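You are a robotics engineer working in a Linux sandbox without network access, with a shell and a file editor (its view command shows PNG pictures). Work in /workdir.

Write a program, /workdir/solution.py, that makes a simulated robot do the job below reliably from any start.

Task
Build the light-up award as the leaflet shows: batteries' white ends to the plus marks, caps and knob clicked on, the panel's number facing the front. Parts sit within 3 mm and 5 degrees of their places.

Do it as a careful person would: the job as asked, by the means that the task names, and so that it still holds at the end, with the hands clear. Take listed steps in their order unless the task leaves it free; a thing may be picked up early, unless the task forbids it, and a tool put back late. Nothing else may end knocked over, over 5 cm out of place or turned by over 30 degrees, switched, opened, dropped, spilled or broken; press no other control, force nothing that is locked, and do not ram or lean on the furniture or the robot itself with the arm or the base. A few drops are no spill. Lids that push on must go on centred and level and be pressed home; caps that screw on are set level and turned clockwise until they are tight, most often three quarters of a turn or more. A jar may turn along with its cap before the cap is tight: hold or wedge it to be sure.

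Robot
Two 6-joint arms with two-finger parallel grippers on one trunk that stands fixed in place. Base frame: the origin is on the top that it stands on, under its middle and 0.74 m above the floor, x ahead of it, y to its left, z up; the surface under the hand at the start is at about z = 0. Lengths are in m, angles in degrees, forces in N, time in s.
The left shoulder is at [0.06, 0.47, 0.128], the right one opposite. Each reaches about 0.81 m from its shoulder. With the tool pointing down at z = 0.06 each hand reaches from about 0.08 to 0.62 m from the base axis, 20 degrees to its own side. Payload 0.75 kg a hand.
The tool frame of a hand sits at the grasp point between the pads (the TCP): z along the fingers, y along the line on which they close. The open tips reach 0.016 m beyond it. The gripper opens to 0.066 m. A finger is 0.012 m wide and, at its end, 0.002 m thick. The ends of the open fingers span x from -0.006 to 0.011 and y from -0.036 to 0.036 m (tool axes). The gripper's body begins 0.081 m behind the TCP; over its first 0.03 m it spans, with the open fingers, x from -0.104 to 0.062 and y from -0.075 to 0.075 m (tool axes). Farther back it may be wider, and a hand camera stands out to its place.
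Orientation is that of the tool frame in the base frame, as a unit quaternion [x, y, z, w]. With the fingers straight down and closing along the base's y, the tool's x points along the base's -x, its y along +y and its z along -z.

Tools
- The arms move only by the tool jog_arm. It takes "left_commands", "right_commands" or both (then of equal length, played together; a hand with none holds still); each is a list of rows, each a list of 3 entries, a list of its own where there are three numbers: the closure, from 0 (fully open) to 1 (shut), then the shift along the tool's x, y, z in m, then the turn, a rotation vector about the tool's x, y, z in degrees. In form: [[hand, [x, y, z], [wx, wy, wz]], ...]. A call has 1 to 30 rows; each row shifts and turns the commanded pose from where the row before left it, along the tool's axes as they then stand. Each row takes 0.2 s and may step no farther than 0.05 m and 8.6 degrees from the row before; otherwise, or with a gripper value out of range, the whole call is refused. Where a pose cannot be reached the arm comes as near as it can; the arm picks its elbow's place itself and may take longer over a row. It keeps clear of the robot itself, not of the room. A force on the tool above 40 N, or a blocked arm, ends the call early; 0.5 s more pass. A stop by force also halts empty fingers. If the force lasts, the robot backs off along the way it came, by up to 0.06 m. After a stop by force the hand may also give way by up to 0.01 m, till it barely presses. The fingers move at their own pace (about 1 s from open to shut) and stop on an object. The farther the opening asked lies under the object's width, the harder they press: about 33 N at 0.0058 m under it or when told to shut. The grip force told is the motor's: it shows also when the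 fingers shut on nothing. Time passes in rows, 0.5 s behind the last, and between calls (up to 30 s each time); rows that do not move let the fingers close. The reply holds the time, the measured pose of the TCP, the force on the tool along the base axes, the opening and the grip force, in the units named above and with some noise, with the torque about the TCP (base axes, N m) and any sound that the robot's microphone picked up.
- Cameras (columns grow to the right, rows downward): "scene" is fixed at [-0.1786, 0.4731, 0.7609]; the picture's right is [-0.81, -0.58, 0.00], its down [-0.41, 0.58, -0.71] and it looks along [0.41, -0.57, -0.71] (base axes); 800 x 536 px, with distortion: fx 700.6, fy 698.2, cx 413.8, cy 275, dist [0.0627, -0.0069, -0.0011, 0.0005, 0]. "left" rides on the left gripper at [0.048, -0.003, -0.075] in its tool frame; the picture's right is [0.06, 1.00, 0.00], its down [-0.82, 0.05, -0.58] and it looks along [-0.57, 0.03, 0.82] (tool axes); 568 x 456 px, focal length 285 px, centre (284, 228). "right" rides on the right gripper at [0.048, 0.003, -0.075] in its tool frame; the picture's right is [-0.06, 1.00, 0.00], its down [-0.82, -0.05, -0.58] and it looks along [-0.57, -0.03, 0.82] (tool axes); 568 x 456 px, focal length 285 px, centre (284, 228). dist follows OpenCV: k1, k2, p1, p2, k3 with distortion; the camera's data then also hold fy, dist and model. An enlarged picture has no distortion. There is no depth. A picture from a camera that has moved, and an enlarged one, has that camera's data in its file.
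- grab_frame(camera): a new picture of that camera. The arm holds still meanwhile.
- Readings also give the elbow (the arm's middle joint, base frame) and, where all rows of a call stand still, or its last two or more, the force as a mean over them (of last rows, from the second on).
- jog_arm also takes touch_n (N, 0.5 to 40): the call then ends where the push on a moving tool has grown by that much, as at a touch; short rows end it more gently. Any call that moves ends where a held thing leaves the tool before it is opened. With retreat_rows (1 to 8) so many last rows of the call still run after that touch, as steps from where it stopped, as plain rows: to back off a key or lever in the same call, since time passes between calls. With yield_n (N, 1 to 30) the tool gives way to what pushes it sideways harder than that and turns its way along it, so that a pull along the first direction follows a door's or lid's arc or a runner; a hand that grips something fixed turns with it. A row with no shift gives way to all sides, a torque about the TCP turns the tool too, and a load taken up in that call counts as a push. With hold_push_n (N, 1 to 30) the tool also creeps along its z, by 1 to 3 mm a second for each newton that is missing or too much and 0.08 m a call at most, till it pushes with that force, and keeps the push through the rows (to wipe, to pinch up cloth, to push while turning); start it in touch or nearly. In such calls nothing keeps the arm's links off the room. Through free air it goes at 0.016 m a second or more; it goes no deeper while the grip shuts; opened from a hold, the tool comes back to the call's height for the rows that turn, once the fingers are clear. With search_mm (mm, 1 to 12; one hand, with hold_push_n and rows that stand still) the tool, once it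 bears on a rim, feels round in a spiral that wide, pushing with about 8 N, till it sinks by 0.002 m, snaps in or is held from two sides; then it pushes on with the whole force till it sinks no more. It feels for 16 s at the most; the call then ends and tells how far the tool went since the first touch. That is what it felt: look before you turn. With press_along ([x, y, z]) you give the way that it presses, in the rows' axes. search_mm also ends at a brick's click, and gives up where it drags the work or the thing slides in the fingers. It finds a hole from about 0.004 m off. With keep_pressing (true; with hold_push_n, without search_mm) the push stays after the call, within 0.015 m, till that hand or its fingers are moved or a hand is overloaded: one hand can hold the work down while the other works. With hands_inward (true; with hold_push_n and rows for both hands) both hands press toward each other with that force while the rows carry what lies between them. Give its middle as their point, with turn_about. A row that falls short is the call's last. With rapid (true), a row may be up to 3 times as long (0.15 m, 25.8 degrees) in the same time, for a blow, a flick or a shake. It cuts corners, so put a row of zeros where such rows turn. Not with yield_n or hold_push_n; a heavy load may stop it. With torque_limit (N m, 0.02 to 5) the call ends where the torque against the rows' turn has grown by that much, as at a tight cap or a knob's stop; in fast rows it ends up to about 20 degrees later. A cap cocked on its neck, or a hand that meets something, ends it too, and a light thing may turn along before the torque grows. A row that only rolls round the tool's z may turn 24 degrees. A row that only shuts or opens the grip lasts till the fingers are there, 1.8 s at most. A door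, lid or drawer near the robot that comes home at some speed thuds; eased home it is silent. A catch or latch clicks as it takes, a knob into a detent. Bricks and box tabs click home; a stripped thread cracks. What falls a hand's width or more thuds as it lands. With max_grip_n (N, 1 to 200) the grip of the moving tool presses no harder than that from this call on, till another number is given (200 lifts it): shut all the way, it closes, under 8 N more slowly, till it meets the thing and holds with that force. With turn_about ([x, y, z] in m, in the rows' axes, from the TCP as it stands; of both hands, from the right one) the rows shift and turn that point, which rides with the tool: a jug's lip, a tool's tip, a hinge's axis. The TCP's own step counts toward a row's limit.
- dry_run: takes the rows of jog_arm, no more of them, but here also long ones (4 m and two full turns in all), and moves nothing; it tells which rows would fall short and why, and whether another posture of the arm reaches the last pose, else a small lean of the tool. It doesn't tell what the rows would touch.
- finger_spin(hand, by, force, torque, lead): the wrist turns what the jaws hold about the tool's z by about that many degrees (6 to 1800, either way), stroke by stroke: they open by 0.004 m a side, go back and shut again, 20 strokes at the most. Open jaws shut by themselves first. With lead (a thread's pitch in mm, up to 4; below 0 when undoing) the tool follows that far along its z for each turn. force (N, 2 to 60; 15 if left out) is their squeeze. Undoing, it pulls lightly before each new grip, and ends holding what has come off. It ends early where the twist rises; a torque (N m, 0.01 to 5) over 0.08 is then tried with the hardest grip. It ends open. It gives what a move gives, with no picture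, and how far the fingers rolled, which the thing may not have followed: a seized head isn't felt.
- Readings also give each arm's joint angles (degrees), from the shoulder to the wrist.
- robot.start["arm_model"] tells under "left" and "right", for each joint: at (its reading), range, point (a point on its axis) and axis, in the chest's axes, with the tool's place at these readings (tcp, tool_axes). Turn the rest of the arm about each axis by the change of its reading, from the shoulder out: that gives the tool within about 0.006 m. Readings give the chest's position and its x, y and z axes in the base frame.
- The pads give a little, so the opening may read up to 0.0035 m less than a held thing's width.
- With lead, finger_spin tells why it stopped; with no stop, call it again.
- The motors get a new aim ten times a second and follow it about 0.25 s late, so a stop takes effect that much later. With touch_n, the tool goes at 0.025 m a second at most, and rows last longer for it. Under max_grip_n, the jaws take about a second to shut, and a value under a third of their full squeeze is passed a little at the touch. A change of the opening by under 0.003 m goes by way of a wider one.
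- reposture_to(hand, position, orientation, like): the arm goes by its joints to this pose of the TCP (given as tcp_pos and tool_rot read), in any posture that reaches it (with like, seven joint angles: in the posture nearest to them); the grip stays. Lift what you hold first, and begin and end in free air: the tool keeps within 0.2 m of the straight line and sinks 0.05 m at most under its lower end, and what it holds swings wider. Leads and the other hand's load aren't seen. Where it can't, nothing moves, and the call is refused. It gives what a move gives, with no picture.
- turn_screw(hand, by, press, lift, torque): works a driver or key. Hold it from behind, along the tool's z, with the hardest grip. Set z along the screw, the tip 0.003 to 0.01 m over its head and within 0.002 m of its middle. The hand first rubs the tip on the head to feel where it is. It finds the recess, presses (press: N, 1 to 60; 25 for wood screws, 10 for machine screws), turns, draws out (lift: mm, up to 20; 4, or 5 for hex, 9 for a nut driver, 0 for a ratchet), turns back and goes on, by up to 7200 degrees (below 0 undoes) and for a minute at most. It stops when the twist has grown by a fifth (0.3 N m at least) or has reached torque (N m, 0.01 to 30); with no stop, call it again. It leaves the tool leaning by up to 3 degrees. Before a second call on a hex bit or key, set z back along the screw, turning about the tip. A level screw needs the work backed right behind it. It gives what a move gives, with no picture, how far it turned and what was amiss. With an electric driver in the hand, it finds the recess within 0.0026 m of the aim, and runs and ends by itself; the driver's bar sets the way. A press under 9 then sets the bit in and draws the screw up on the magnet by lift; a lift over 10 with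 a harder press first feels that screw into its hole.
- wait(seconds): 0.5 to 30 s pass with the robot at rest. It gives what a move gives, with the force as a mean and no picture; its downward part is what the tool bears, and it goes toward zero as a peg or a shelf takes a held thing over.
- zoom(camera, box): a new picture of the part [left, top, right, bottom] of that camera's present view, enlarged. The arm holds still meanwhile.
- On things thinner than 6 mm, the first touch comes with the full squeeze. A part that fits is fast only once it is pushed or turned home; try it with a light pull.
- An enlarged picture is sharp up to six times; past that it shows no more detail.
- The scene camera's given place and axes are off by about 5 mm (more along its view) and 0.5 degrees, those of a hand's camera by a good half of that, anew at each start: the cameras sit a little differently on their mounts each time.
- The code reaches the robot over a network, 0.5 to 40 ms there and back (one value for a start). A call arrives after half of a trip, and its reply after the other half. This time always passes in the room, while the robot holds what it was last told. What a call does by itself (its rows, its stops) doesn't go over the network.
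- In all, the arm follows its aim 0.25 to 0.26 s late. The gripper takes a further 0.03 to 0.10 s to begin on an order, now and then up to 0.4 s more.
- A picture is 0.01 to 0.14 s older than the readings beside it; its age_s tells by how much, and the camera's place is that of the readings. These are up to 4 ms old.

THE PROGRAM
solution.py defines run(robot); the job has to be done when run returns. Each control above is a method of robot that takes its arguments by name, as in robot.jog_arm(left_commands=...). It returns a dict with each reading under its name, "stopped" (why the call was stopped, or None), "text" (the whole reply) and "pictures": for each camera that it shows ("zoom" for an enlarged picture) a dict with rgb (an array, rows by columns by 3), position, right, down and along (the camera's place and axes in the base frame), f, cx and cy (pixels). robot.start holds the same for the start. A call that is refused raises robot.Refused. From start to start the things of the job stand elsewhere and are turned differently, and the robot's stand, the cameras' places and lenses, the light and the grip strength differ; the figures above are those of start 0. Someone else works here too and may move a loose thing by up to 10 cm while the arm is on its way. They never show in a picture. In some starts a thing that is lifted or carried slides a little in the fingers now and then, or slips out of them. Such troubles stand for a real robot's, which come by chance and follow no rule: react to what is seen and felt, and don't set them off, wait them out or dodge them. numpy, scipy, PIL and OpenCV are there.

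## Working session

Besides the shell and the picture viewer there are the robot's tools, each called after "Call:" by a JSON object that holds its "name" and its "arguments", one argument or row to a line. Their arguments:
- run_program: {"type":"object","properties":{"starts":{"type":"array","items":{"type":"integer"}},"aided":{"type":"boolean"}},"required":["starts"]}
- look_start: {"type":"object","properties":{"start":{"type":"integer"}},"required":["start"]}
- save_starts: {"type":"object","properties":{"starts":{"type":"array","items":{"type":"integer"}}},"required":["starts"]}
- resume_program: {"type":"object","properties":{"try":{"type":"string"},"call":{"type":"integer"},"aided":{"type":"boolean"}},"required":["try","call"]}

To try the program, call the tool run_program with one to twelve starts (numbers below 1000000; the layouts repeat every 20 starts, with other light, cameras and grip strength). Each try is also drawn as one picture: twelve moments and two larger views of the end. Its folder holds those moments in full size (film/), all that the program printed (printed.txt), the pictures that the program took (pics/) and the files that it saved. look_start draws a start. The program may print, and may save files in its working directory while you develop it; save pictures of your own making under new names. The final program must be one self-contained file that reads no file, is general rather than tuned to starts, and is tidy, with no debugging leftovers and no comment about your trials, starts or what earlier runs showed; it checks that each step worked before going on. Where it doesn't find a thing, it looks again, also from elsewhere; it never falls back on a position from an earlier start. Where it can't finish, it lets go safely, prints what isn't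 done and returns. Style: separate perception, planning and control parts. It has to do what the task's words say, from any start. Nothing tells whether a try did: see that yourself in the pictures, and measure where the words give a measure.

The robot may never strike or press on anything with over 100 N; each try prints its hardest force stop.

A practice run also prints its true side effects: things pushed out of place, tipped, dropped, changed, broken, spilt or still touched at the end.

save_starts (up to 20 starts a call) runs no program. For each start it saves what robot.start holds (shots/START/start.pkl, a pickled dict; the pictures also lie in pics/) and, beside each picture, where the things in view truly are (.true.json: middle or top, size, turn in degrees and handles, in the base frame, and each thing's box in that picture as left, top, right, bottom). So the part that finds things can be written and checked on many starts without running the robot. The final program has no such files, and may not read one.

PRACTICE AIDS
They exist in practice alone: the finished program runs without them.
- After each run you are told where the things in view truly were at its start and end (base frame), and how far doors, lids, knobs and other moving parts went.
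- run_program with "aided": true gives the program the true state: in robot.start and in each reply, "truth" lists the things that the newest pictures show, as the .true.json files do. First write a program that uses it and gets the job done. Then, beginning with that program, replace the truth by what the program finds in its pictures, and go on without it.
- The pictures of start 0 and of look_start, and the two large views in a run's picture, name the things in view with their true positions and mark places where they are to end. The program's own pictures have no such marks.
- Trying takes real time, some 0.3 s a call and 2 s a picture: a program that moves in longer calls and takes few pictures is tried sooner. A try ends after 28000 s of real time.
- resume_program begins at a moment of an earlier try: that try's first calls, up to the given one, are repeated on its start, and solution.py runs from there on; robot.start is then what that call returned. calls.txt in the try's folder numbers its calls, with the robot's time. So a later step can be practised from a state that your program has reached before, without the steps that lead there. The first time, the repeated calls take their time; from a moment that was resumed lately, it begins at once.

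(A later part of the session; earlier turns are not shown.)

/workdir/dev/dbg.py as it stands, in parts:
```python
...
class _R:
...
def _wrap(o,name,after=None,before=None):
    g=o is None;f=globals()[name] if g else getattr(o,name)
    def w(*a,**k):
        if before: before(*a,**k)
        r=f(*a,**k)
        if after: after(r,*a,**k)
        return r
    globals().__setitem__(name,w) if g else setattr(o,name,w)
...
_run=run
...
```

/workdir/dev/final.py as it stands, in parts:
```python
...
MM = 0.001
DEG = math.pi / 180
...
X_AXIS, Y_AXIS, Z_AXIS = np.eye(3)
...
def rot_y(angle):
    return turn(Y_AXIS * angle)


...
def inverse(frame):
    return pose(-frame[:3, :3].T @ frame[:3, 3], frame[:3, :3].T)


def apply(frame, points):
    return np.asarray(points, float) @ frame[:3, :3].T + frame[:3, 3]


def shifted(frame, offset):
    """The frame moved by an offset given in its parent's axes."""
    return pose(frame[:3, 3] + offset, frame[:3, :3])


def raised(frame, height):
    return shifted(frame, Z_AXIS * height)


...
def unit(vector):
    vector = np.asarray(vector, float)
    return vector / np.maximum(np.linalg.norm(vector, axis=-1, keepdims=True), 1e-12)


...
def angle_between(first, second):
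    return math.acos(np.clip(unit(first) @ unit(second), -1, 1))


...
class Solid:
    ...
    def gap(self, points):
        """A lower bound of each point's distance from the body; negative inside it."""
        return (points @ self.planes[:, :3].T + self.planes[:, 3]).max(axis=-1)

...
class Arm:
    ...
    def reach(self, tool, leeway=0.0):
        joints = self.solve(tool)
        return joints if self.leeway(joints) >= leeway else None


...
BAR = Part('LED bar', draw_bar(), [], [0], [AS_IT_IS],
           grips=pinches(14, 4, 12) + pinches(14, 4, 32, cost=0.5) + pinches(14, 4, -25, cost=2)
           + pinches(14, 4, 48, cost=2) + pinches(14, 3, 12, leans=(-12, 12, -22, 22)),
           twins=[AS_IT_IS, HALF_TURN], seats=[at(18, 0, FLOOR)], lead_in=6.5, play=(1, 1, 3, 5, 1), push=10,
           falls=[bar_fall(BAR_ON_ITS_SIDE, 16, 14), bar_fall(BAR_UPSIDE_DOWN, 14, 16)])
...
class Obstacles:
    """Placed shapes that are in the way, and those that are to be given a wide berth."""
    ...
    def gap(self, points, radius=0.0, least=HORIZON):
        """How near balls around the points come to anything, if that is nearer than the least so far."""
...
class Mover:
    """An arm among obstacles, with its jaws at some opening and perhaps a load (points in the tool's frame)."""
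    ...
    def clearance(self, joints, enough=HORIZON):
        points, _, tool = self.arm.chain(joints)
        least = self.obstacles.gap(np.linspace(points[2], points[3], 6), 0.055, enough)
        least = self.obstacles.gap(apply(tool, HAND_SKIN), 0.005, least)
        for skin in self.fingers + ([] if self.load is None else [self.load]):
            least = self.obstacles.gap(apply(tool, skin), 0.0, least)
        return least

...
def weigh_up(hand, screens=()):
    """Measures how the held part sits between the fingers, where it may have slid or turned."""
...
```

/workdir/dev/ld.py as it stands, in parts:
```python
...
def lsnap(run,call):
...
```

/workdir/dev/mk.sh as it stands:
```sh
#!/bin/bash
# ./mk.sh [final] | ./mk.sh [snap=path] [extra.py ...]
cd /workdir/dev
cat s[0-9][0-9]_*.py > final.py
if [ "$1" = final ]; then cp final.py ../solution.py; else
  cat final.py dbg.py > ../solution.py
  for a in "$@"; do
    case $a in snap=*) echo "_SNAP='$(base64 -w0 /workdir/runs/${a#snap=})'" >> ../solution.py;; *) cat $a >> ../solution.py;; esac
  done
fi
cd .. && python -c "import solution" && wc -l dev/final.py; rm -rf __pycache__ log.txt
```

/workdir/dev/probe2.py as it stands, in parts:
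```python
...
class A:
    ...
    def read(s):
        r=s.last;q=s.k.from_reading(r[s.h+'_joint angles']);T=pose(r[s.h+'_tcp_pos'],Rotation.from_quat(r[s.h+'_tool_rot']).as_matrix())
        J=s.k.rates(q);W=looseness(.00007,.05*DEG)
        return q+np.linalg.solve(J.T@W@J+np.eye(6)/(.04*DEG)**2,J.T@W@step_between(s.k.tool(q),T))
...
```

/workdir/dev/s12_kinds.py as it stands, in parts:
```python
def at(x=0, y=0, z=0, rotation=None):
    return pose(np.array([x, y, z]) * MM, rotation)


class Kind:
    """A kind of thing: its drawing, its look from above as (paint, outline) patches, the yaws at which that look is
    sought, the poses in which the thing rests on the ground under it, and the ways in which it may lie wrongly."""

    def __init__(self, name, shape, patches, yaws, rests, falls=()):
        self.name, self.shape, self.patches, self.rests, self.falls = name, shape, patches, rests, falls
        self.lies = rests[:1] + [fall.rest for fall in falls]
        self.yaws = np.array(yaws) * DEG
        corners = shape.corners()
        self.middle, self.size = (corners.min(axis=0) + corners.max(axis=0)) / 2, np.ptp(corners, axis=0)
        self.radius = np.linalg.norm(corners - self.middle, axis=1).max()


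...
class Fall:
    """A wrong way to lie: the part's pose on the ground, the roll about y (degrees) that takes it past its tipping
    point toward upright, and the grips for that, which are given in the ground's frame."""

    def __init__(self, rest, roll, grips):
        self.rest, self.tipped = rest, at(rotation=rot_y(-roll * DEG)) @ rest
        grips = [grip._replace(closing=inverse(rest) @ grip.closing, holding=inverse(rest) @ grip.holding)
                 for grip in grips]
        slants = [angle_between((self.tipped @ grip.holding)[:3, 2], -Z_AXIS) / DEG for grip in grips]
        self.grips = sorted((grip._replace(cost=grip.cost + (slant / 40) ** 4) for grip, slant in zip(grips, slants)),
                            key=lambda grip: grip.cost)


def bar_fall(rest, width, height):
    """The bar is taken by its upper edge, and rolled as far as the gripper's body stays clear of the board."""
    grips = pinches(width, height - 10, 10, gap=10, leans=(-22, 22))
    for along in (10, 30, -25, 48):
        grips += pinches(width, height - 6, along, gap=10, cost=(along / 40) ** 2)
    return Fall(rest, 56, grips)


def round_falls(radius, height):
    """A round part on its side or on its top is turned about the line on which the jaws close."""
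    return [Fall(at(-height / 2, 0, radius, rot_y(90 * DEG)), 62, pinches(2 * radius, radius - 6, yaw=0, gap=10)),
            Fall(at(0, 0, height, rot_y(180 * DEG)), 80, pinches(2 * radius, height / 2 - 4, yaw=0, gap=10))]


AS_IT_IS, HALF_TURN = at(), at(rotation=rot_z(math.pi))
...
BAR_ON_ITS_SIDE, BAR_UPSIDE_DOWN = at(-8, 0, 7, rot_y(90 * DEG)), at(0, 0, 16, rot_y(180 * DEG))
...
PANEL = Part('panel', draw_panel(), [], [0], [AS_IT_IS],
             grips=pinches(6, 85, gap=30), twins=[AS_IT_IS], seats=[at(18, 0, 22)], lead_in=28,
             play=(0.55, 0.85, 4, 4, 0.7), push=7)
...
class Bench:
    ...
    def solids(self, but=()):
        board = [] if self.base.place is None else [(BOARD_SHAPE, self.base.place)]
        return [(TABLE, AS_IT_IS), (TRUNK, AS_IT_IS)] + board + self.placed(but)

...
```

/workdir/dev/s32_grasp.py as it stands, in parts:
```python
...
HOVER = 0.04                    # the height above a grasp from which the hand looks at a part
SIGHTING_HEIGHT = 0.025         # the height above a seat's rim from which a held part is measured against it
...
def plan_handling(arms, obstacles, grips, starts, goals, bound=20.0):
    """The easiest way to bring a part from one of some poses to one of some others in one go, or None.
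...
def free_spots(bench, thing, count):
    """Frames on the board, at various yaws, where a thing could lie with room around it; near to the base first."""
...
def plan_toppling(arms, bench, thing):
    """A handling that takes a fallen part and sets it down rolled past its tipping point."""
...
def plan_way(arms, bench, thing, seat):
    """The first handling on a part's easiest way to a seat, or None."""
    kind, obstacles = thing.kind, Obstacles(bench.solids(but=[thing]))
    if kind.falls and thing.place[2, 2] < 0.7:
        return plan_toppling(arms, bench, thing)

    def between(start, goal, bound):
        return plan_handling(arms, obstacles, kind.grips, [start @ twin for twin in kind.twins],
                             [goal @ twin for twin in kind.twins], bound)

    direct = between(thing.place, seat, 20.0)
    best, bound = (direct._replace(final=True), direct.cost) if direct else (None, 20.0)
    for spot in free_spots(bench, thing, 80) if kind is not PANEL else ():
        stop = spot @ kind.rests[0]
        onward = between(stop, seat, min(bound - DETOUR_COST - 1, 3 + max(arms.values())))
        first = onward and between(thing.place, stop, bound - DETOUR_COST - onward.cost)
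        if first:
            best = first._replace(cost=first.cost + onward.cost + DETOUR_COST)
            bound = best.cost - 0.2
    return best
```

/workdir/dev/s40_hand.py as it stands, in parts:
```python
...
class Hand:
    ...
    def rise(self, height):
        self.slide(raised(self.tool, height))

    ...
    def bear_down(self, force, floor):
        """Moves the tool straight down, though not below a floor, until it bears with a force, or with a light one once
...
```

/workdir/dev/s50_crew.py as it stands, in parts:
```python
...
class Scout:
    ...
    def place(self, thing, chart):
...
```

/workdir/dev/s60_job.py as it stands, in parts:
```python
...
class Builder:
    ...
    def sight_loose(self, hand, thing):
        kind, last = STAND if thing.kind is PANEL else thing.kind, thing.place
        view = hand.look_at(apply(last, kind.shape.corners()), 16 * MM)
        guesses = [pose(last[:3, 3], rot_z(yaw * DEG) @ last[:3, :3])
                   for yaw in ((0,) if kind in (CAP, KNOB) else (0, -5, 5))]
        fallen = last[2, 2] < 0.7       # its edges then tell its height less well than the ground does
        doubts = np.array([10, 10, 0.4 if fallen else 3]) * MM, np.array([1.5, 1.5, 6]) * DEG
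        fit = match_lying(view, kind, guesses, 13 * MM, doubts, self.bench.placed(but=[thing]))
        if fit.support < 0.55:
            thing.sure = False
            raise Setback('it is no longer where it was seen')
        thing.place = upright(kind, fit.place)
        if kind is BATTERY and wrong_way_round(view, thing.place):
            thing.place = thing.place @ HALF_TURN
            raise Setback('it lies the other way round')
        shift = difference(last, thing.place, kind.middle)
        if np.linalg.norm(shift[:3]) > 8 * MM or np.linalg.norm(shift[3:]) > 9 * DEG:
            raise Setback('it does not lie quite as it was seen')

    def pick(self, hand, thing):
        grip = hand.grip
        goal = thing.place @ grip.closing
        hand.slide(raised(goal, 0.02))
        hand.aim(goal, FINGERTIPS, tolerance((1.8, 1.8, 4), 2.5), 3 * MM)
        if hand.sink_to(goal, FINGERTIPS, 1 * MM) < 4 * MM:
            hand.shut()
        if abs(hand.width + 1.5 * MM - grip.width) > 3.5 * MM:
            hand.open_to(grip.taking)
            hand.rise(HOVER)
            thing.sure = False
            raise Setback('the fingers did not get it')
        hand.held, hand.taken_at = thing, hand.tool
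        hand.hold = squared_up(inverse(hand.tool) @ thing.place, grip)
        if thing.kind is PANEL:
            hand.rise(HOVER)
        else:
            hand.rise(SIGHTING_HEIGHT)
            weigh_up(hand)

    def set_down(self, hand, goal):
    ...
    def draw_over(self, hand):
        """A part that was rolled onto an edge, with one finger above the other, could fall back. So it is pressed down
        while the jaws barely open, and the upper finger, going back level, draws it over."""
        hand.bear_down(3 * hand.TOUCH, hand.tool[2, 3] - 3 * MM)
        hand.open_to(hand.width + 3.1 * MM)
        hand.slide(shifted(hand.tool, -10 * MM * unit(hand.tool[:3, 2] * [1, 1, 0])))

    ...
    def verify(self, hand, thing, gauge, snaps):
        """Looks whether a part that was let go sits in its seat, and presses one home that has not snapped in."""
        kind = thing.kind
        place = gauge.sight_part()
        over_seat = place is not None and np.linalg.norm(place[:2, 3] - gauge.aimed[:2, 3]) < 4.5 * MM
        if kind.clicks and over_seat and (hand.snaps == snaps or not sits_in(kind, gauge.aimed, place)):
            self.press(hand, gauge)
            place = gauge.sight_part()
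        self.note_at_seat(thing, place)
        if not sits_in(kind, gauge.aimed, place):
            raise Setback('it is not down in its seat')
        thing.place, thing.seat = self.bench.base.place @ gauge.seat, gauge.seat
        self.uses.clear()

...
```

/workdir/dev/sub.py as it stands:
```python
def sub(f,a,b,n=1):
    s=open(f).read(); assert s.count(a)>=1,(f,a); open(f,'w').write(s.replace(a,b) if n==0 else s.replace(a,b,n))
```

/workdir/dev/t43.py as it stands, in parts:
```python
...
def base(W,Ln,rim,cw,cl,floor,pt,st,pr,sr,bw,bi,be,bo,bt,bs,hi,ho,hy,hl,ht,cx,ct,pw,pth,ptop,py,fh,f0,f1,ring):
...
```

View /tmp/m.png

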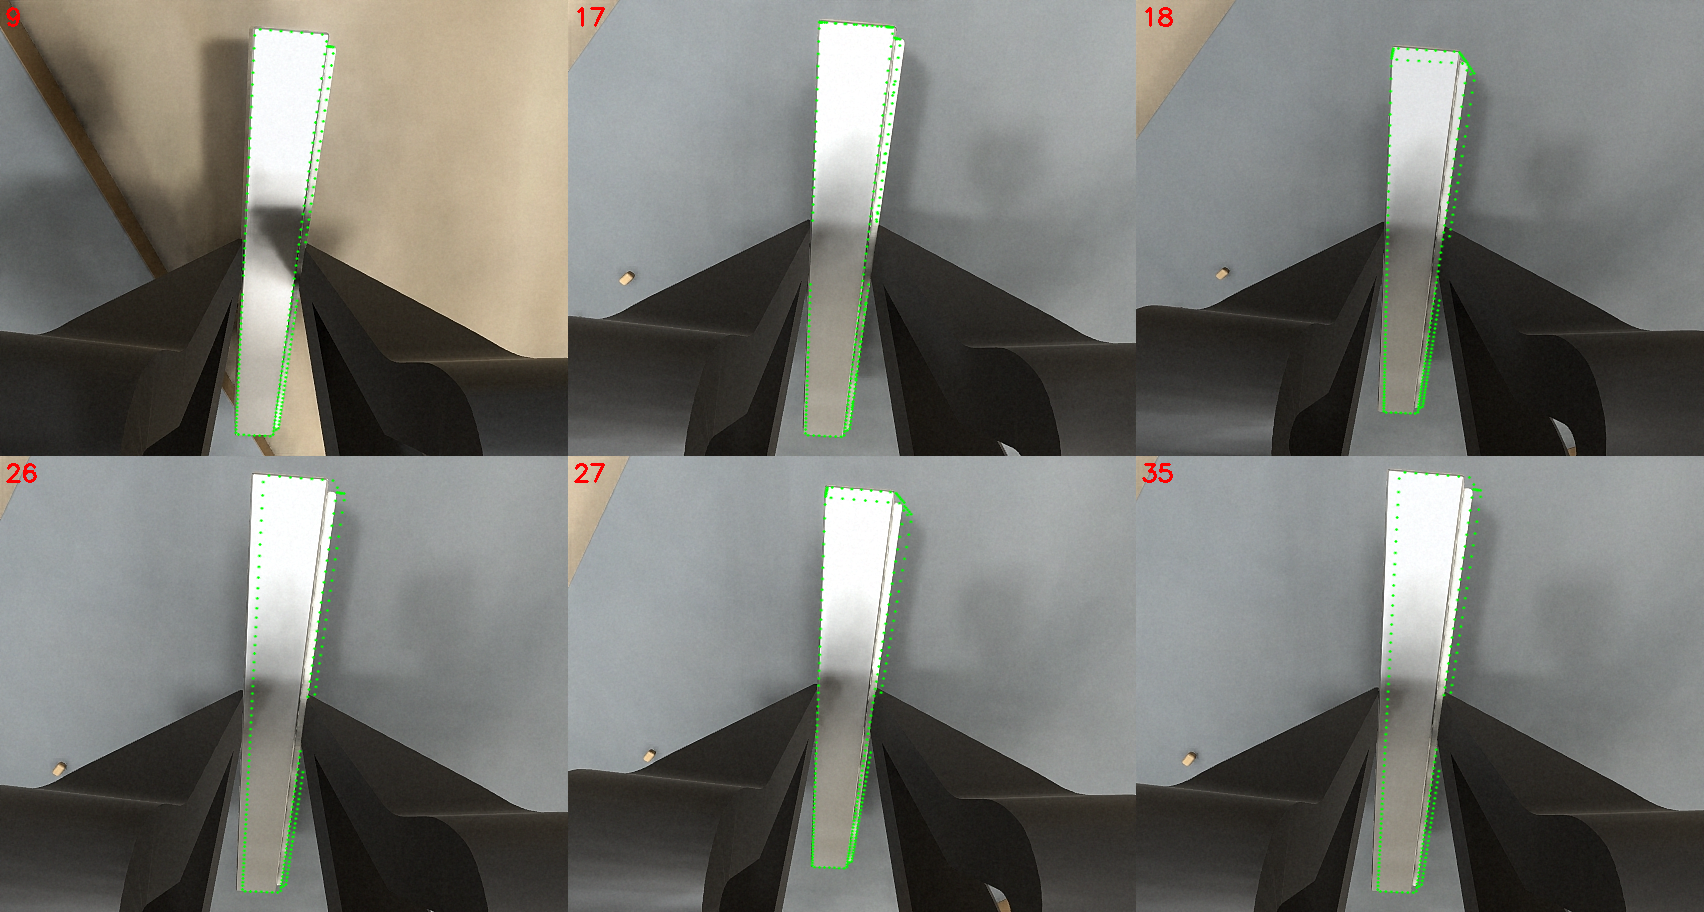

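```bash
cd /workdir/dev; python - <<'EOF'
from sub import sub
sub('s12_kinds.py','''    """A wrong way to lie: the part's pose on the ground, the roll about y (degrees) that takes it past its tipping
    point toward upright, and the grips for that, which are given in the ground's frame."""

    def __init__(self, rest, roll, grips):
        self.rest, self.tipped = rest, at(rotation=rot_y(-roll * DEG)) @ rest
''','''    """A wrong way to lie: the part's pose on the ground, the rolls about y (degrees, best first) that take it past its
    tipping point toward upright, and the grips for that, which are given in the ground's frame."""

    def __init__(self, rest, rolls, grips):
        self.rest, self.tipped = rest, [at(rotation=rot_y(-roll * DEG)) @ rest for roll in rolls]
''')
sub('s12_kinds.py',"angle_between((self.tipped @ grip.holding)[:3, 2], -Z_AXIS) / DEG for grip in grips]","angle_between((self.tipped[-1] @ grip.holding)[:3, 2], -Z_AXIS) / DEG for grip in grips]")
sub('s12_kinds.py','''rolled as far as the gripper's body stays clear of the board."""''','''rolled as far as the gripper's body allows, best beyond the board."""''')
sub('s12_kinds.py',"Fall(rest, 56, grips)","Fall(rest, (62, 56), grips)")
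sub('s12_kinds.py',"rot_y(90 * DEG)), 62, pinches","rot_y(90 * DEG)), [62], pinches")
sub('s12_kinds.py',"rot_y(180 * DEG)), 80, pinches","rot_y(180 * DEG)), [80], pinches")
sub('s32_grasp.py','''    kind = thing.kind
    fall = max(kind.falls, key=lambda fall: fall.rest[2, :3] @ thing.place[2, :3])
    tipped = raised(fall.tipped, 4 * MM - apply(fall.tipped, kind.skin)[:, 2].min())
    return plan_handling(arms, Obstacles(bench.solids(but=[thing])), fall.grips,
                         [thing.place @ twin for twin in kind.twins],
                         [spot @ tipped for spot in free_spots(bench, thing, 160)], bound=30.0)
''','''    kind, obstacles, spots = thing.kind, Obstacles(bench.solids(but=[thing])), free_spots(bench, thing, 160)
    fall = max(kind.falls, key=lambda fall: fall.rest[2, :3] @ thing.place[2, :3])
    starts = [thing.place @ twin for twin in kind.twins]
    poses = [raised(tipped, 4 * MM - apply(tipped, kind.skin)[:, 2].min()) for tipped in fall.tipped]
    handlings = (plan_handling(arms, obstacles, fall.grips, starts, [spot @ tipped for spot in spots], bound=30.0)
                 for tipped in poses)
    return next(filter(None, handlings), None)
''')
sub('s60_job.py','''        if thing.kind is PANEL:
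            hand.rise(HOVER)
        else:
            hand.rise(SIGHTING_HEIGHT)
            weigh_up(hand)
''','''        hand.rise(HOVER if thing.kind is PANEL else SIGHTING_HEIGHT)
        if thing.kind is not PANEL and not fallen(thing.place):
            weigh_up(hand)
''')
sub('s60_job.py','''        fallen = last[2, 2] < 0.7       # its edges then tell its height less well than the ground does
        doubts = np.array([10, 10, 0.4 if fallen else 3]) * MM, np.array([1.5, 1.5, 6]) * DEG
''','''        height = 0.4 if fallen(last) else 3     # a fallen part's edges tell its height less well than the ground does
        doubts = np.array([10, 10, height]) * MM, np.array([1.5, 1.5, 6]) * DEG
''')
sub('s32_grasp.py',"if kind.falls and thing.place[2, 2] < 0.7:","if kind.falls and fallen(thing.place):")
sub('s12_kinds.py','''class Kind:
''','''def fallen(place):
    return place[2, 2] < 0.7


class Kind:
''')
EOF
grep -n "2, 2\]" s??_*.py
cat > t106.py <<'EOF'
exec(open('ld.py').read())
import os,sys
rng=np.random.default_rng(1)
for f in sorted(glob.glob('/workdir/runs/03[79]_start*')):
    run=f.split('/')[-1];call=min(int(p.split('_')[-1][:-4]) for p in glob.glob(f+'/snap_*'))
    b=lsnap(run,call);B=b.bench;t=B.parts[0];was=fallen(t.place)
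    if not was: t.place=t.place@[AS_IT_IS,HALF_TURN][rng.integers(2)]@BAR_ON_ITS_SIDE
    t0=time.process_time();h=plan_toppling({a:0 for a in b.crew.arms},B,t)
    if h is None: print(run,was,None,'%.1fs'%(time.process_time()-t0));continue
    tool=h.goal@h.grip.holding;low=raised(tool,-4*MM)
    ob=Obstacles(B.solids(but=[t]));m=Mover(h.arm,ob,0.018)
    back=shifted(low,-10*MM*unit(low[:3,2]*[1,1,0]))
    body=apply(low,np.array([(x,y,z) for x in np.linspace(-30,32,9) for y in(-75,75) for z in(-81,-112)])*MM)
    print(run,was,h.arm.side,'roll %.0f cost %.1f'%(math.asin(abs(tool[2,1]))/DEG,h.cost),(apply(inverse(B.base.place),h.goal[:3,3])/MM).round(),'gaps',[None if h.arm.reach(x) is None else round(m.clearance(h.arm.reach(x))/MM,1) for x in(tool,low,back)],'body %.1f'%(ob.gap(body)/MM),'%.1fs'%(time.process_time()-t0),flush=True)
EOF
python t106.py
```

```text
s05_kin.py:63:                         math.acos(np.clip(hand[2, 2], -1, 1)), math.atan2(hand[2, 1], -hand[2, 0])])
s12_kinds.py:8:    return place[2, 2] < 0.7
s22_find.py:193:    return place @ pose(rotation=rot_y(math.atan2(place[2, 0], place[2, 2])))
037_start183 False left roll 62 cost 4.4 [-115.  100.    7.] gaps [np.float64(3.9), np.float64(-0.1), np.float64(-0.1)] body 4.9 0.2s
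037_start186 True left roll 62 cost 4.8 [-65. 300.   7.] gaps [np.float64(3.9), np.float64(-0.1), np.float64(-0.1)] body 4.9 0.1s
037_start191 False left roll 62 cost 4.0 [-65. 300.   7.] gaps [np.float64(3.9), np.float64(-0.1), np.float64(-0.1)] body 4.9 0.0s
037_start195 False left roll 62 cost 4.4 [-115.  100.    7.] gaps [np.float64(3.9), np.float64(-0.1), np.float64(-0.1)] body 4.9 0.2s
037_start196 False right roll 62 cost 4.1 [-115.  -50.    7.] gaps [np.float64(3.9), np.float64(-0.1), np.float64(-0.1)] body 4.9 0.1s
037_start197 False left roll 62 cost 13.5 [-115.  300.    7.] gaps [np.float64(1.4), np.float64(-2.6), np.float64(-2.6)] body 2.4 0.6s
037_start198 False right roll 62 cost 5.7 [-115.   -0.    7.] gaps [np.float64(1.3), np.float64(-2.7), np.float64(-2.7)] body 2.3 0.1s
037_start199 False left roll 62 cost 4.6 [-115.  300.    7.] gaps [np.float64(1.3), np.float64(-2.7), np.float64(-2.7)] body 2.3 0.4s
037_start200 False right roll 62 cost 4.1 [-115. -200.    7.] gaps [np.float64(3.9), np.float64(-0.1), np.float64(-0.1)] body 4.9 0.1s
037_start201 False left roll 62 cost 4.0 [-65. 300.   7.] gaps [np.float64(3.9), np.float64(-0.1), np.float64(-0.1)] body 4.9 0.1s
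037_start202 False left roll 62 cost 4.1 [-115.  300.    7.] gaps [np.float64(3.9), np.float64(-0.1), np.float64(-0.1)] body 4.9 0.1s
037_start203 False right roll 62 cost 5.2 [-115. -200.    7.] gaps [np.float64(1.3), np.float64(-2.7), np.float64(-2.7)] body 2.3 0.6s
039_start205 False left roll 62 cost 4.2 [-115.  300.    7.] gaps [np.float64(3.9), np.float64(-0.1), np.float64(-0.1)] body 4.9 0.1s
039_start206 True left roll 62 cost 4.8 [-65. 300.   7.] gaps [np.float64(3.9), np.float64(-0.1), np.float64(-0.1)] body 4.9 0.1s
039_start207 False left roll 62 cost 4.3 [-115.  100.    7.] gaps [np.float64(3.9), np.float64(-0.1), np.float64(-0.1)] body 4.9 0.1s
039_start208 True left roll 62 cost 4.2 [-65. 300.   7.] gaps [np.float64(3.9), np.float64(-0.1), np.float64(-0.1)] body 4.9 0.1s
039_start210 False left roll 62 cost 4.4 [-65. 300.   7.] gaps [np.float64(3.9), np.float64(-0.1), np.float64(-0.1)] body 4.9 0.1s
039_start211 False left roll 62 cost 4.0 [-65. 300.   7.] gaps [np.float64(3.9), np.float64(-0.1), np.float64(-0.1)] body 4.9 0.1s
039_start212 True left roll 62 cost 4.2 [-115.  100.    7.] gaps [np.float64(3.9), np.float64(-0.1), np.float64(-0.1)] body 4.9 0.1s
039_start213 False left roll 62 cost 4.4 [-115.    0.    7.] gaps [np.float64(3.9), np.float64(-0.1), np.float64(-0.1)] body 4.9 0.2s
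039_start214 False left roll 62 cost 5.3 [-115.  300.    7.] gaps [np.float64(1.3), np.float64(-2.7), np.float64(-2.7)] body 2.3 0.1s
039_start215 False left roll 62 cost 4.5 [-115.  300.    7.] gaps [np.float64(3.9), np.float64(-0.1), np.float64(-0.1)] body 4.9 0.2s
039_start216 False right roll 62 cost 4.1 [-115.  -50.    7.] gaps [np.float64(3.9), np.float64(-0.1), np.float64(-0.1)] body 4.9 0.1s
039_start217 False left roll 62 cost 13.6 [-115.  300.    7.] gaps [np.float64(1.4), np.float64(-2.6), np.float64(-2.6)] body 2.4 0.6s
```

```bash
cd /workdir/dev; cp old5/s40_hand.py s40_hand.py; cp old5/dbg.py dbg.py; python - <<'EOF'
from sub import sub
sub('s60_job.py','''        """A part that was rolled onto an edge, with one finger above the other, could fall back. So it is pressed down
        while the jaws barely open, and the upper finger, going back level, draws it over."""
        hand.bear_down(3 * hand.TOUCH, hand.tool[2, 3] - 3 * MM)
''','''        """A part that was rolled onto an edge, with one finger above the other, could fall back. So the jaws barely
        open, and the upper finger, going back level, draws it over."""
''')
EOF
cat > e9.py <<'EOF'

class _Stop(Exception): pass
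def _stop2(r,s,t):
    if t.place[2,2]>0.7: raise _Stop
_wrap(Scout,'search',_stop2)
def _stop(self,kind,seat):
    if kind is not BAR: raise _Stop
_wrap(Builder,'advance',before=_stop)
def run(robot):
    try: _run(_R(robot))
    except _Stop: print('stopped on purpose: bar upright')
EOF
./mk.sh e9.py
```

```text
2412 dev/final.py
```

Call:
{"name": "run_program", "arguments": {
  "starts": [168,188,208,206,212,166,172]
}}

```text
start 168: the program ran to its end; ended at 1207 s after 528 calls; force stops 0; side effects: none; picture: runs/044_start168/film.png
truly, at the start (base frame, m): led bar middle [0.184, 0.238, 0.007], turned 67.0 degrees; slotted cover middle [0.428, -0.315, 0.033], turned -127.0 degrees; engraved panel middle [0.492, 0.25, 0.082], turned -90.0 degrees; teal battery middle [0.535, 0.143, 0.022], turned 11.0 degrees; teal battery middle [0.231, 0.136, 0.022], turned -164.0 degrees; dome cap middle [0.279, -0.098, 0.022], turned -100.0 degrees; dome cap middle [0.292, -0.24, 0.022], turned -90.0 degrees; dimmer knob middle [0.292, -0.31, 0.023], turned -90.0 degrees; light base middle [0.357, 0.0, 0.038], turned -90.0 degrees; light kit board middle [0.377, 0.0, 0.019], turned -90.0 degrees; light-up award leaflet middle [0.675, 0.038, 0.133], turned -91.0 degrees
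truly, at the end (base frame, m): led bar middle [0.289, 0.297, 0.023], turned -90.0 degrees; slotted cover middle [0.428, -0.315, 0.033], turned -127.0 degrees; engraved panel middle [0.492, 0.25, 0.082], turned -90.0 degrees; teal battery middle [0.535, 0.143, 0.022], turned 11.0 degrees; teal battery middle [0.231, 0.136, 0.022], turned -164.0 degrees; dome cap middle [0.279, -0.098, 0.022], turned -100.0 degrees; dome cap middle [0.292, -0.24, 0.022], turned -90.0 degrees; dimmer knob middle [0.292, -0.31, 0.023], turned -90.0 degrees
While fitting the LED bar, the left arm stopped: row 1 (row 1: the arm would meet the robot's body; short by 0.011 m and 0.0 degrees).
While fitting the LED bar, the left arm stopped: row 1 (row 1: the arm would meet the robot's body; short by 0.011 m and 0.0 degrees).
While fitting the LED bar, the left arm stopped: row 1 (row 1: the arm would meet the robot's body; short by 0.012 m and 0.0 degrees).
While fitting the LED bar, the left arm stopped: row 1 (row 1: the arm would meet the robot's body; short by 0.008 m and 0.0 degrees).
While fitting the LED bar, the left arm stopped: row 1 (row 1: the arm would meet the robot's body; short by 0.01 m and 1.0 degrees).
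While fitting the LED bar, the left arm stopped: row 1 (row 1: the arm would meet the robot's body; short by 0.008 m and 0.0 degrees).
While fitting the LED bar, the left arm stopped: row 1 (row 1: the arm would meet the robot's body; short by 0.01 m and 0.0 degrees).
While fitting the LED bar, the left arm stopped: row 1 (row 1: the arm would meet the robot's body; short by 0.011 m and 0.0 degrees).
While fitting the LED bar, the left arm stopped: row 1 (row 1: the arm would meet the robot's body; short by 0.009 m and 0.0 degrees).
While fitting the LED bar, the left arm stopped: row 1 (row 1: the arm would meet the robot's body; short by 0.013 m and 1.0 degrees).
While fitting the LED bar, the left arm stopped: row 1 (row 1: the arm would meet the robot's body; short by 0.01 m and 0.0 degrees).
stopped on purpose: bar upright

start 188: the program ran to its end; ended at 1235 s after 533 calls; force stops 0; side effects: none; picture: runs/044_start188/film.png
truly, at the start (base frame, m): led bar middle [0.184, 0.238, 0.007], turned 67.0 degrees; slotted cover middle [0.428, -0.315, 0.033], turned -127.0 degrees; engraved panel middle [0.492, 0.25, 0.082], turned -90.0 degrees; teal battery middle [0.535, 0.143, 0.022], turned 11.0 degrees; teal battery middle [0.231, 0.136, 0.022], turned -164.0 degrees; dome cap middle [0.279, -0.098, 0.022], turned -100.0 degrees; dome cap middle [0.292, -0.24, 0.022], turned -90.0 degrees; dimmer knob middle [0.292, -0.31, 0.023], turned -90.0 degrees; light base middle [0.357, 0.0, 0.038], turned -90.0 degrees; light kit board middle [0.377, 0.0, 0.019], turned -90.0 degrees; light-up award leaflet middle [0.675, 0.038, 0.133], turned -91.0 degrees
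truly, at the end (base frame, m): led bar middle [0.303, 0.295, 0.022], turned -90.0 degrees; slotted cover middle [0.428, -0.315, 0.033], turned -127.0 degrees; engraved panel middle [0.492, 0.25, 0.082], turned -90.0 degrees; teal battery middle [0.535, 0.143, 0.022], turned 11.0 degrees; teal battery middle [0.231, 0.136, 0.022], turned -164.0 degrees; dome cap middle [0.279, -0.098, 0.022], turned -100.0 degrees; dome cap middle [0.292, -0.24, 0.022], turned -90.0 degrees; dimmer knob middle [0.292, -0.31, 0.023], turned -90.0 degrees
While fitting the LED bar, it is no longer where it was seen.
While fitting the LED bar, the left arm stopped: row 1 (row 1: the arm would meet the robot's body; short by 0.003 m and 0.0 degrees).
While fitting the LED bar, the left arm stopped: row 1 (row 1: the arm would meet the robot's body; short by 0.007 m and 0.0 degrees).
While fitting the LED bar, the left arm stopped: row 1 (row 1: the arm would meet the robot's body; short by 0.008 m and 0.0 degrees).
While fitting the LED bar, the left arm stopped: row 1 (row 1: the arm would meet the robot's body; short by 0.008 m and 0.0 degrees).
While fitting the LED bar, the left arm stopped: row 1 (row 1: the arm would meet the robot's body; short by 0.009 m and 0.0 degrees).
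While fitting the LED bar, the left arm stopped: row 1 (row 1: the arm would meet the robot's body; short by 0.011 m and 0.0 degrees).
While fitting the LED bar, the left arm stopped: row 1 (row 1: the arm would meet the robot's body; short by 0.01 m and 0.0 degrees).
While fitting the LED bar, the left arm stopped: row 1 (row 1: the arm would meet the robot's body; short by 0.009 m and 0.0 degrees).
While fitting the LED bar, the left arm stopped: row 1 (row 1: the arm would meet the robot's body; short by 0.008 m and 0.0 degrees).
While fitting the LED bar, the left arm stopped: row 1 (row 1: the arm would meet the robot's body; short by 0.012 m and 0.0 degrees).
While fitting the LED bar, the left arm stopped: row 1 (row 1: the arm would meet the robot's body; short by 0.009 m and 0.0 degrees).
Giving up: fitting the LED bar did not work.
Not built in: LED bar, battery, battery, cover, cap, cap, knob, panel.

start 208: the program ran to its end; ended at 268 s after 119 calls; force stops 0; side effects: none; picture: runs/044_start208/film.png
truly, at the start (base frame, m): led bar middle [0.184, 0.238, 0.007], turned 67.0 degrees; slotted cover middle [0.428, -0.315, 0.033], turned -127.0 degrees; engraved panel middle [0.492, 0.25, 0.082], turned -90.0 degrees; teal battery middle [0.535, 0.143, 0.022], turned 11.0 degrees; teal battery middle [0.231, 0.136, 0.022], turned -164.0 degrees; dome cap middle [0.279, -0.098, 0.022], turned -100.0 degrees; dome cap middle [0.292, -0.24, 0.022], turned -90.0 degrees; dimmer knob middle [0.292, -0.31, 0.023], turned -90.0 degrees; light base middle [0.357, 0.0, 0.038], turned -90.0 degrees; light kit board middle [0.377, 0.0, 0.019], turned -90.0 degrees; light-up award leaflet middle [0.675, 0.038, 0.133], turned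 -91.0 degrees
truly, at the end (base frame, m): led bar middle [0.289, 0.297, 0.023], turned -90.0 degrees; slotted cover middle [0.428, -0.315, 0.033], turned -127.0 degrees; engraved panel middle [0.492, 0.25, 0.082], turned -90.0 degrees; teal battery middle [0.535, 0.143, 0.022], turned 11.0 degrees; teal battery middle [0.231, 0.136, 0.022], turned -164.0 degrees; dome cap middle [0.279, -0.098, 0.022], turned -100.0 degrees; dome cap middle [0.292, -0.24, 0.022], turned -90.0 degrees; dimmer knob middle [0.292, -0.31, 0.023], turned -90.0 degrees; light base middle [0.357, 0.0, 0.038], turned -90.0 degrees; light kit board middle [0.377, 0.0, 0.019], turned -90.0 degrees
While fitting the LED bar, the left arm stopped: row 1 (row 1: the arm would meet the robot's body; short by 0.004 m and 0.0 degrees).
stopped on purpose: bar upright

start 206: the program ran to its end; ended at 355 s after 164 calls; force stops 0; side effects: none; picture: runs/044_start206/film.png
truly, at the start (base frame, m): led bar middle [0.574, 0.209, 0.007], turned 77.0 degrees; slotted cover middle [0.432, -0.386, 0.034], turned 139.0 degrees; engraved panel middle [0.492, 0.15, 0.082], turned -90.0 degrees; teal battery middle [0.263, -0.087, 0.022], turned 162.0 degrees; teal battery middle [0.397, 0.174, 0.022], turned -139.0 degrees; dome cap middle [0.277, -0.164, 0.022], turned 89.0 degrees; dome cap middle [0.292, -0.34, 0.022], turned -90.0 degrees; dimmer knob middle [0.292, -0.41, 0.023], turned -90.0 degrees; light base middle [0.357, -0.1, 0.038], turned -90.0 degrees; light kit board middle [0.377, -0.1, 0.019], turned -90.0 degrees; light-up award leaflet middle [0.661, -0.088, 0.133], turned -92.0 degrees
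truly, at the end (base frame, m): led bar middle [0.295, 0.198, 0.023], turned 94.0 degrees; slotted cover middle [0.432, -0.386, 0.034], turned 139.0 degrees; engraved panel middle [0.492, 0.15, 0.082], turned -90.0 degrees; teal battery middle [0.263, -0.087, 0.022], turned 162.0 degrees; teal battery middle [0.397, 0.174, 0.022], turned -139.0 degrees; dome cap middle [0.277, -0.164, 0.022], turned 89.0 degrees; dome cap middle [0.292, -0.34, 0.022], turned -90.0 degrees; dimmer knob middle [0.292, -0.41, 0.023], turned -90.0 degrees; light base middle [0.357, -0.1, 0.038], turned -90.0 degrees; light kit board middle [0.377, -0.1, 0.019], turned -90.0 degrees
stopped on purpose: bar upright

start 212: the program ran to its end; ended at 256 s after 121 calls; force stops 0; side effects: none; picture: runs/044_start212/film.png
truly, at the start (base frame, m): led bar middle [0.143, 0.256, 0.007], turned -96.0 degrees; slotted cover middle [0.39, -0.235, 0.032], turned 53.0 degrees; engraved panel middle [0.442, 0.35, 0.082], turned -90.0 degrees; teal battery middle [0.432, 0.122, 0.022], turned -21.0 degrees; teal battery middle [0.396, 0.061, 0.022], turned -149.0 degrees; dome cap middle [0.242, -0.08, 0.022], turned -90.0 degrees; dome cap middle [0.242, -0.14, 0.022], turned -90.0 degrees; dimmer knob middle [0.23, -0.229, 0.023], turned 6.0 degrees; light base middle [0.307, 0.1, 0.038], turned -90.0 degrees; light kit board middle [0.327, 0.1, 0.019], turned -90.0 degrees; light-up award leaflet middle [0.617, 0.068, 0.133], turned -90.0 degrees
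truly, at the end (base frame, m): led bar middle [0.192, 0.146, 0.023], turned 91.0 degrees; slotted cover middle [0.39, -0.235, 0.032], turned 53.0 degrees; engraved panel middle [0.442, 0.35, 0.082], turned -90.0 degrees; teal battery middle [0.432, 0.122, 0.022], turned -21.0 degrees; teal battery middle [0.396, 0.061, 0.022], turned -149.0 degrees; dome cap middle [0.242, -0.08, 0.022], turned -90.0 degrees; dome cap middle [0.242, -0.14, 0.022], turned -90.0 degrees; dimmer knob middle [0.23, -0.229, 0.023], turned 6.0 degrees; light base middle [0.307, 0.1, 0.038], turned -90.0 degrees; light kit board middle [0.327, 0.1, 0.019], turned -90.0 degrees; light-up award leaflet middle [0.617, 0.068, 0.133], turned -90.0 degrees
stopped on purpose: bar upright

start 166: the program ran to its end; ended at 350 s after 160 calls; force stops 0; side effects: none; picture: runs/044_start166/film.png
truly, at the start (base frame, m): led bar middle [0.574, 0.209, 0.007], turned 77.0 degrees; slotted cover middle [0.432, -0.386, 0.034], turned 139.0 degrees; engraved panel middle [0.492, 0.15, 0.082], turned -90.0 degrees; teal battery middle [0.263, -0.087, 0.022], turned 162.0 degrees; teal battery middle [0.397, 0.174, 0.022], turned -139.0 degrees; dome cap middle [0.277, -0.164, 0.022], turned 89.0 degrees; dome cap middle [0.292, -0.34, 0.022], turned -90.0 degrees; dimmer knob middle [0.292, -0.41, 0.023], turned -90.0 degrees; light base middle [0.357, -0.1, 0.038], turned -90.0 degrees; light kit board middle [0.377, -0.1, 0.019], turned -90.0 degrees; light-up award leaflet middle [0.661, -0.088, 0.133], turned -92.0 degrees
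truly, at the end (base frame, m): led bar middle [0.29, 0.2, 0.023], turned 89.0 degrees; slotted cover middle [0.432, -0.386, 0.034], turned 139.0 degrees; engraved panel middle [0.492, 0.15, 0.082], turned -90.0 degrees; teal battery middle [0.263, -0.087, 0.022], turned 162.0 degrees; teal battery middle [0.397, 0.174, 0.022], turned -139.0 degrees; dome cap middle [0.277, -0.164, 0.022], turned 89.0 degrees; dome cap middle [0.292, -0.34, 0.022], turned -90.0 degrees; dimmer knob middle [0.292, -0.41, 0.023], turned -90.0 degrees; light base middle [0.357, -0.1, 0.038], turned -90.0 degrees; light kit board middle [0.377, -0.1, 0.019], turned -90.0 degrees
stopped on purpose: bar upright

start 172: the program ran to its end; ended at 270 s after 123 calls; force stops 0; side effects: none; picture: runs/044_start172/film.png
truly, at the start (base frame, m): led bar middle [0.143, 0.256, 0.007], turned -96.0 degrees; slotted cover middle [0.39, -0.235, 0.032], turned 53.0 degrees; engraved panel middle [0.442, 0.35, 0.082], turned -90.0 degrees; teal battery middle [0.432, 0.122, 0.022], turned -21.0 degrees; teal battery middle [0.396, 0.061, 0.022], turned -149.0 degrees; dome cap middle [0.242, -0.08, 0.022], turned -90.0 degrees; dome cap middle [0.242, -0.14, 0.022], turned -90.0 degrees; dimmer knob middle [0.23, -0.229, 0.023], turned 6.0 degrees; light base middle [0.307, 0.1, 0.038], turned -90.0 degrees; light kit board middle [0.327, 0.1, 0.019], turned -90.0 degrees
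truly, at the end (base frame, m): led bar middle [0.193, 0.148, 0.023], turned 91.0 degrees; slotted cover middle [0.39, -0.235, 0.032], turned 53.0 degrees; engraved panel middle [0.442, 0.35, 0.082], turned -90.0 degrees; teal battery middle [0.432, 0.122, 0.022], turned -21.0 degrees; teal battery middle [0.396, 0.061, 0.022], turned -149.0 degrees; dome cap middle [0.242, -0.08, 0.022], turned -90.0 degrees; dome cap middle [0.242, -0.14, 0.022], turned -90.0 degrees; dimmer knob middle [0.23, -0.229, 0.023], turned 6.0 degrees; light base middle [0.307, 0.1, 0.038], turned -90.0 degrees; light kit board middle [0.327, 0.1, 0.019], turned -90.0 degrees
stopped on purpose: bar upright
```

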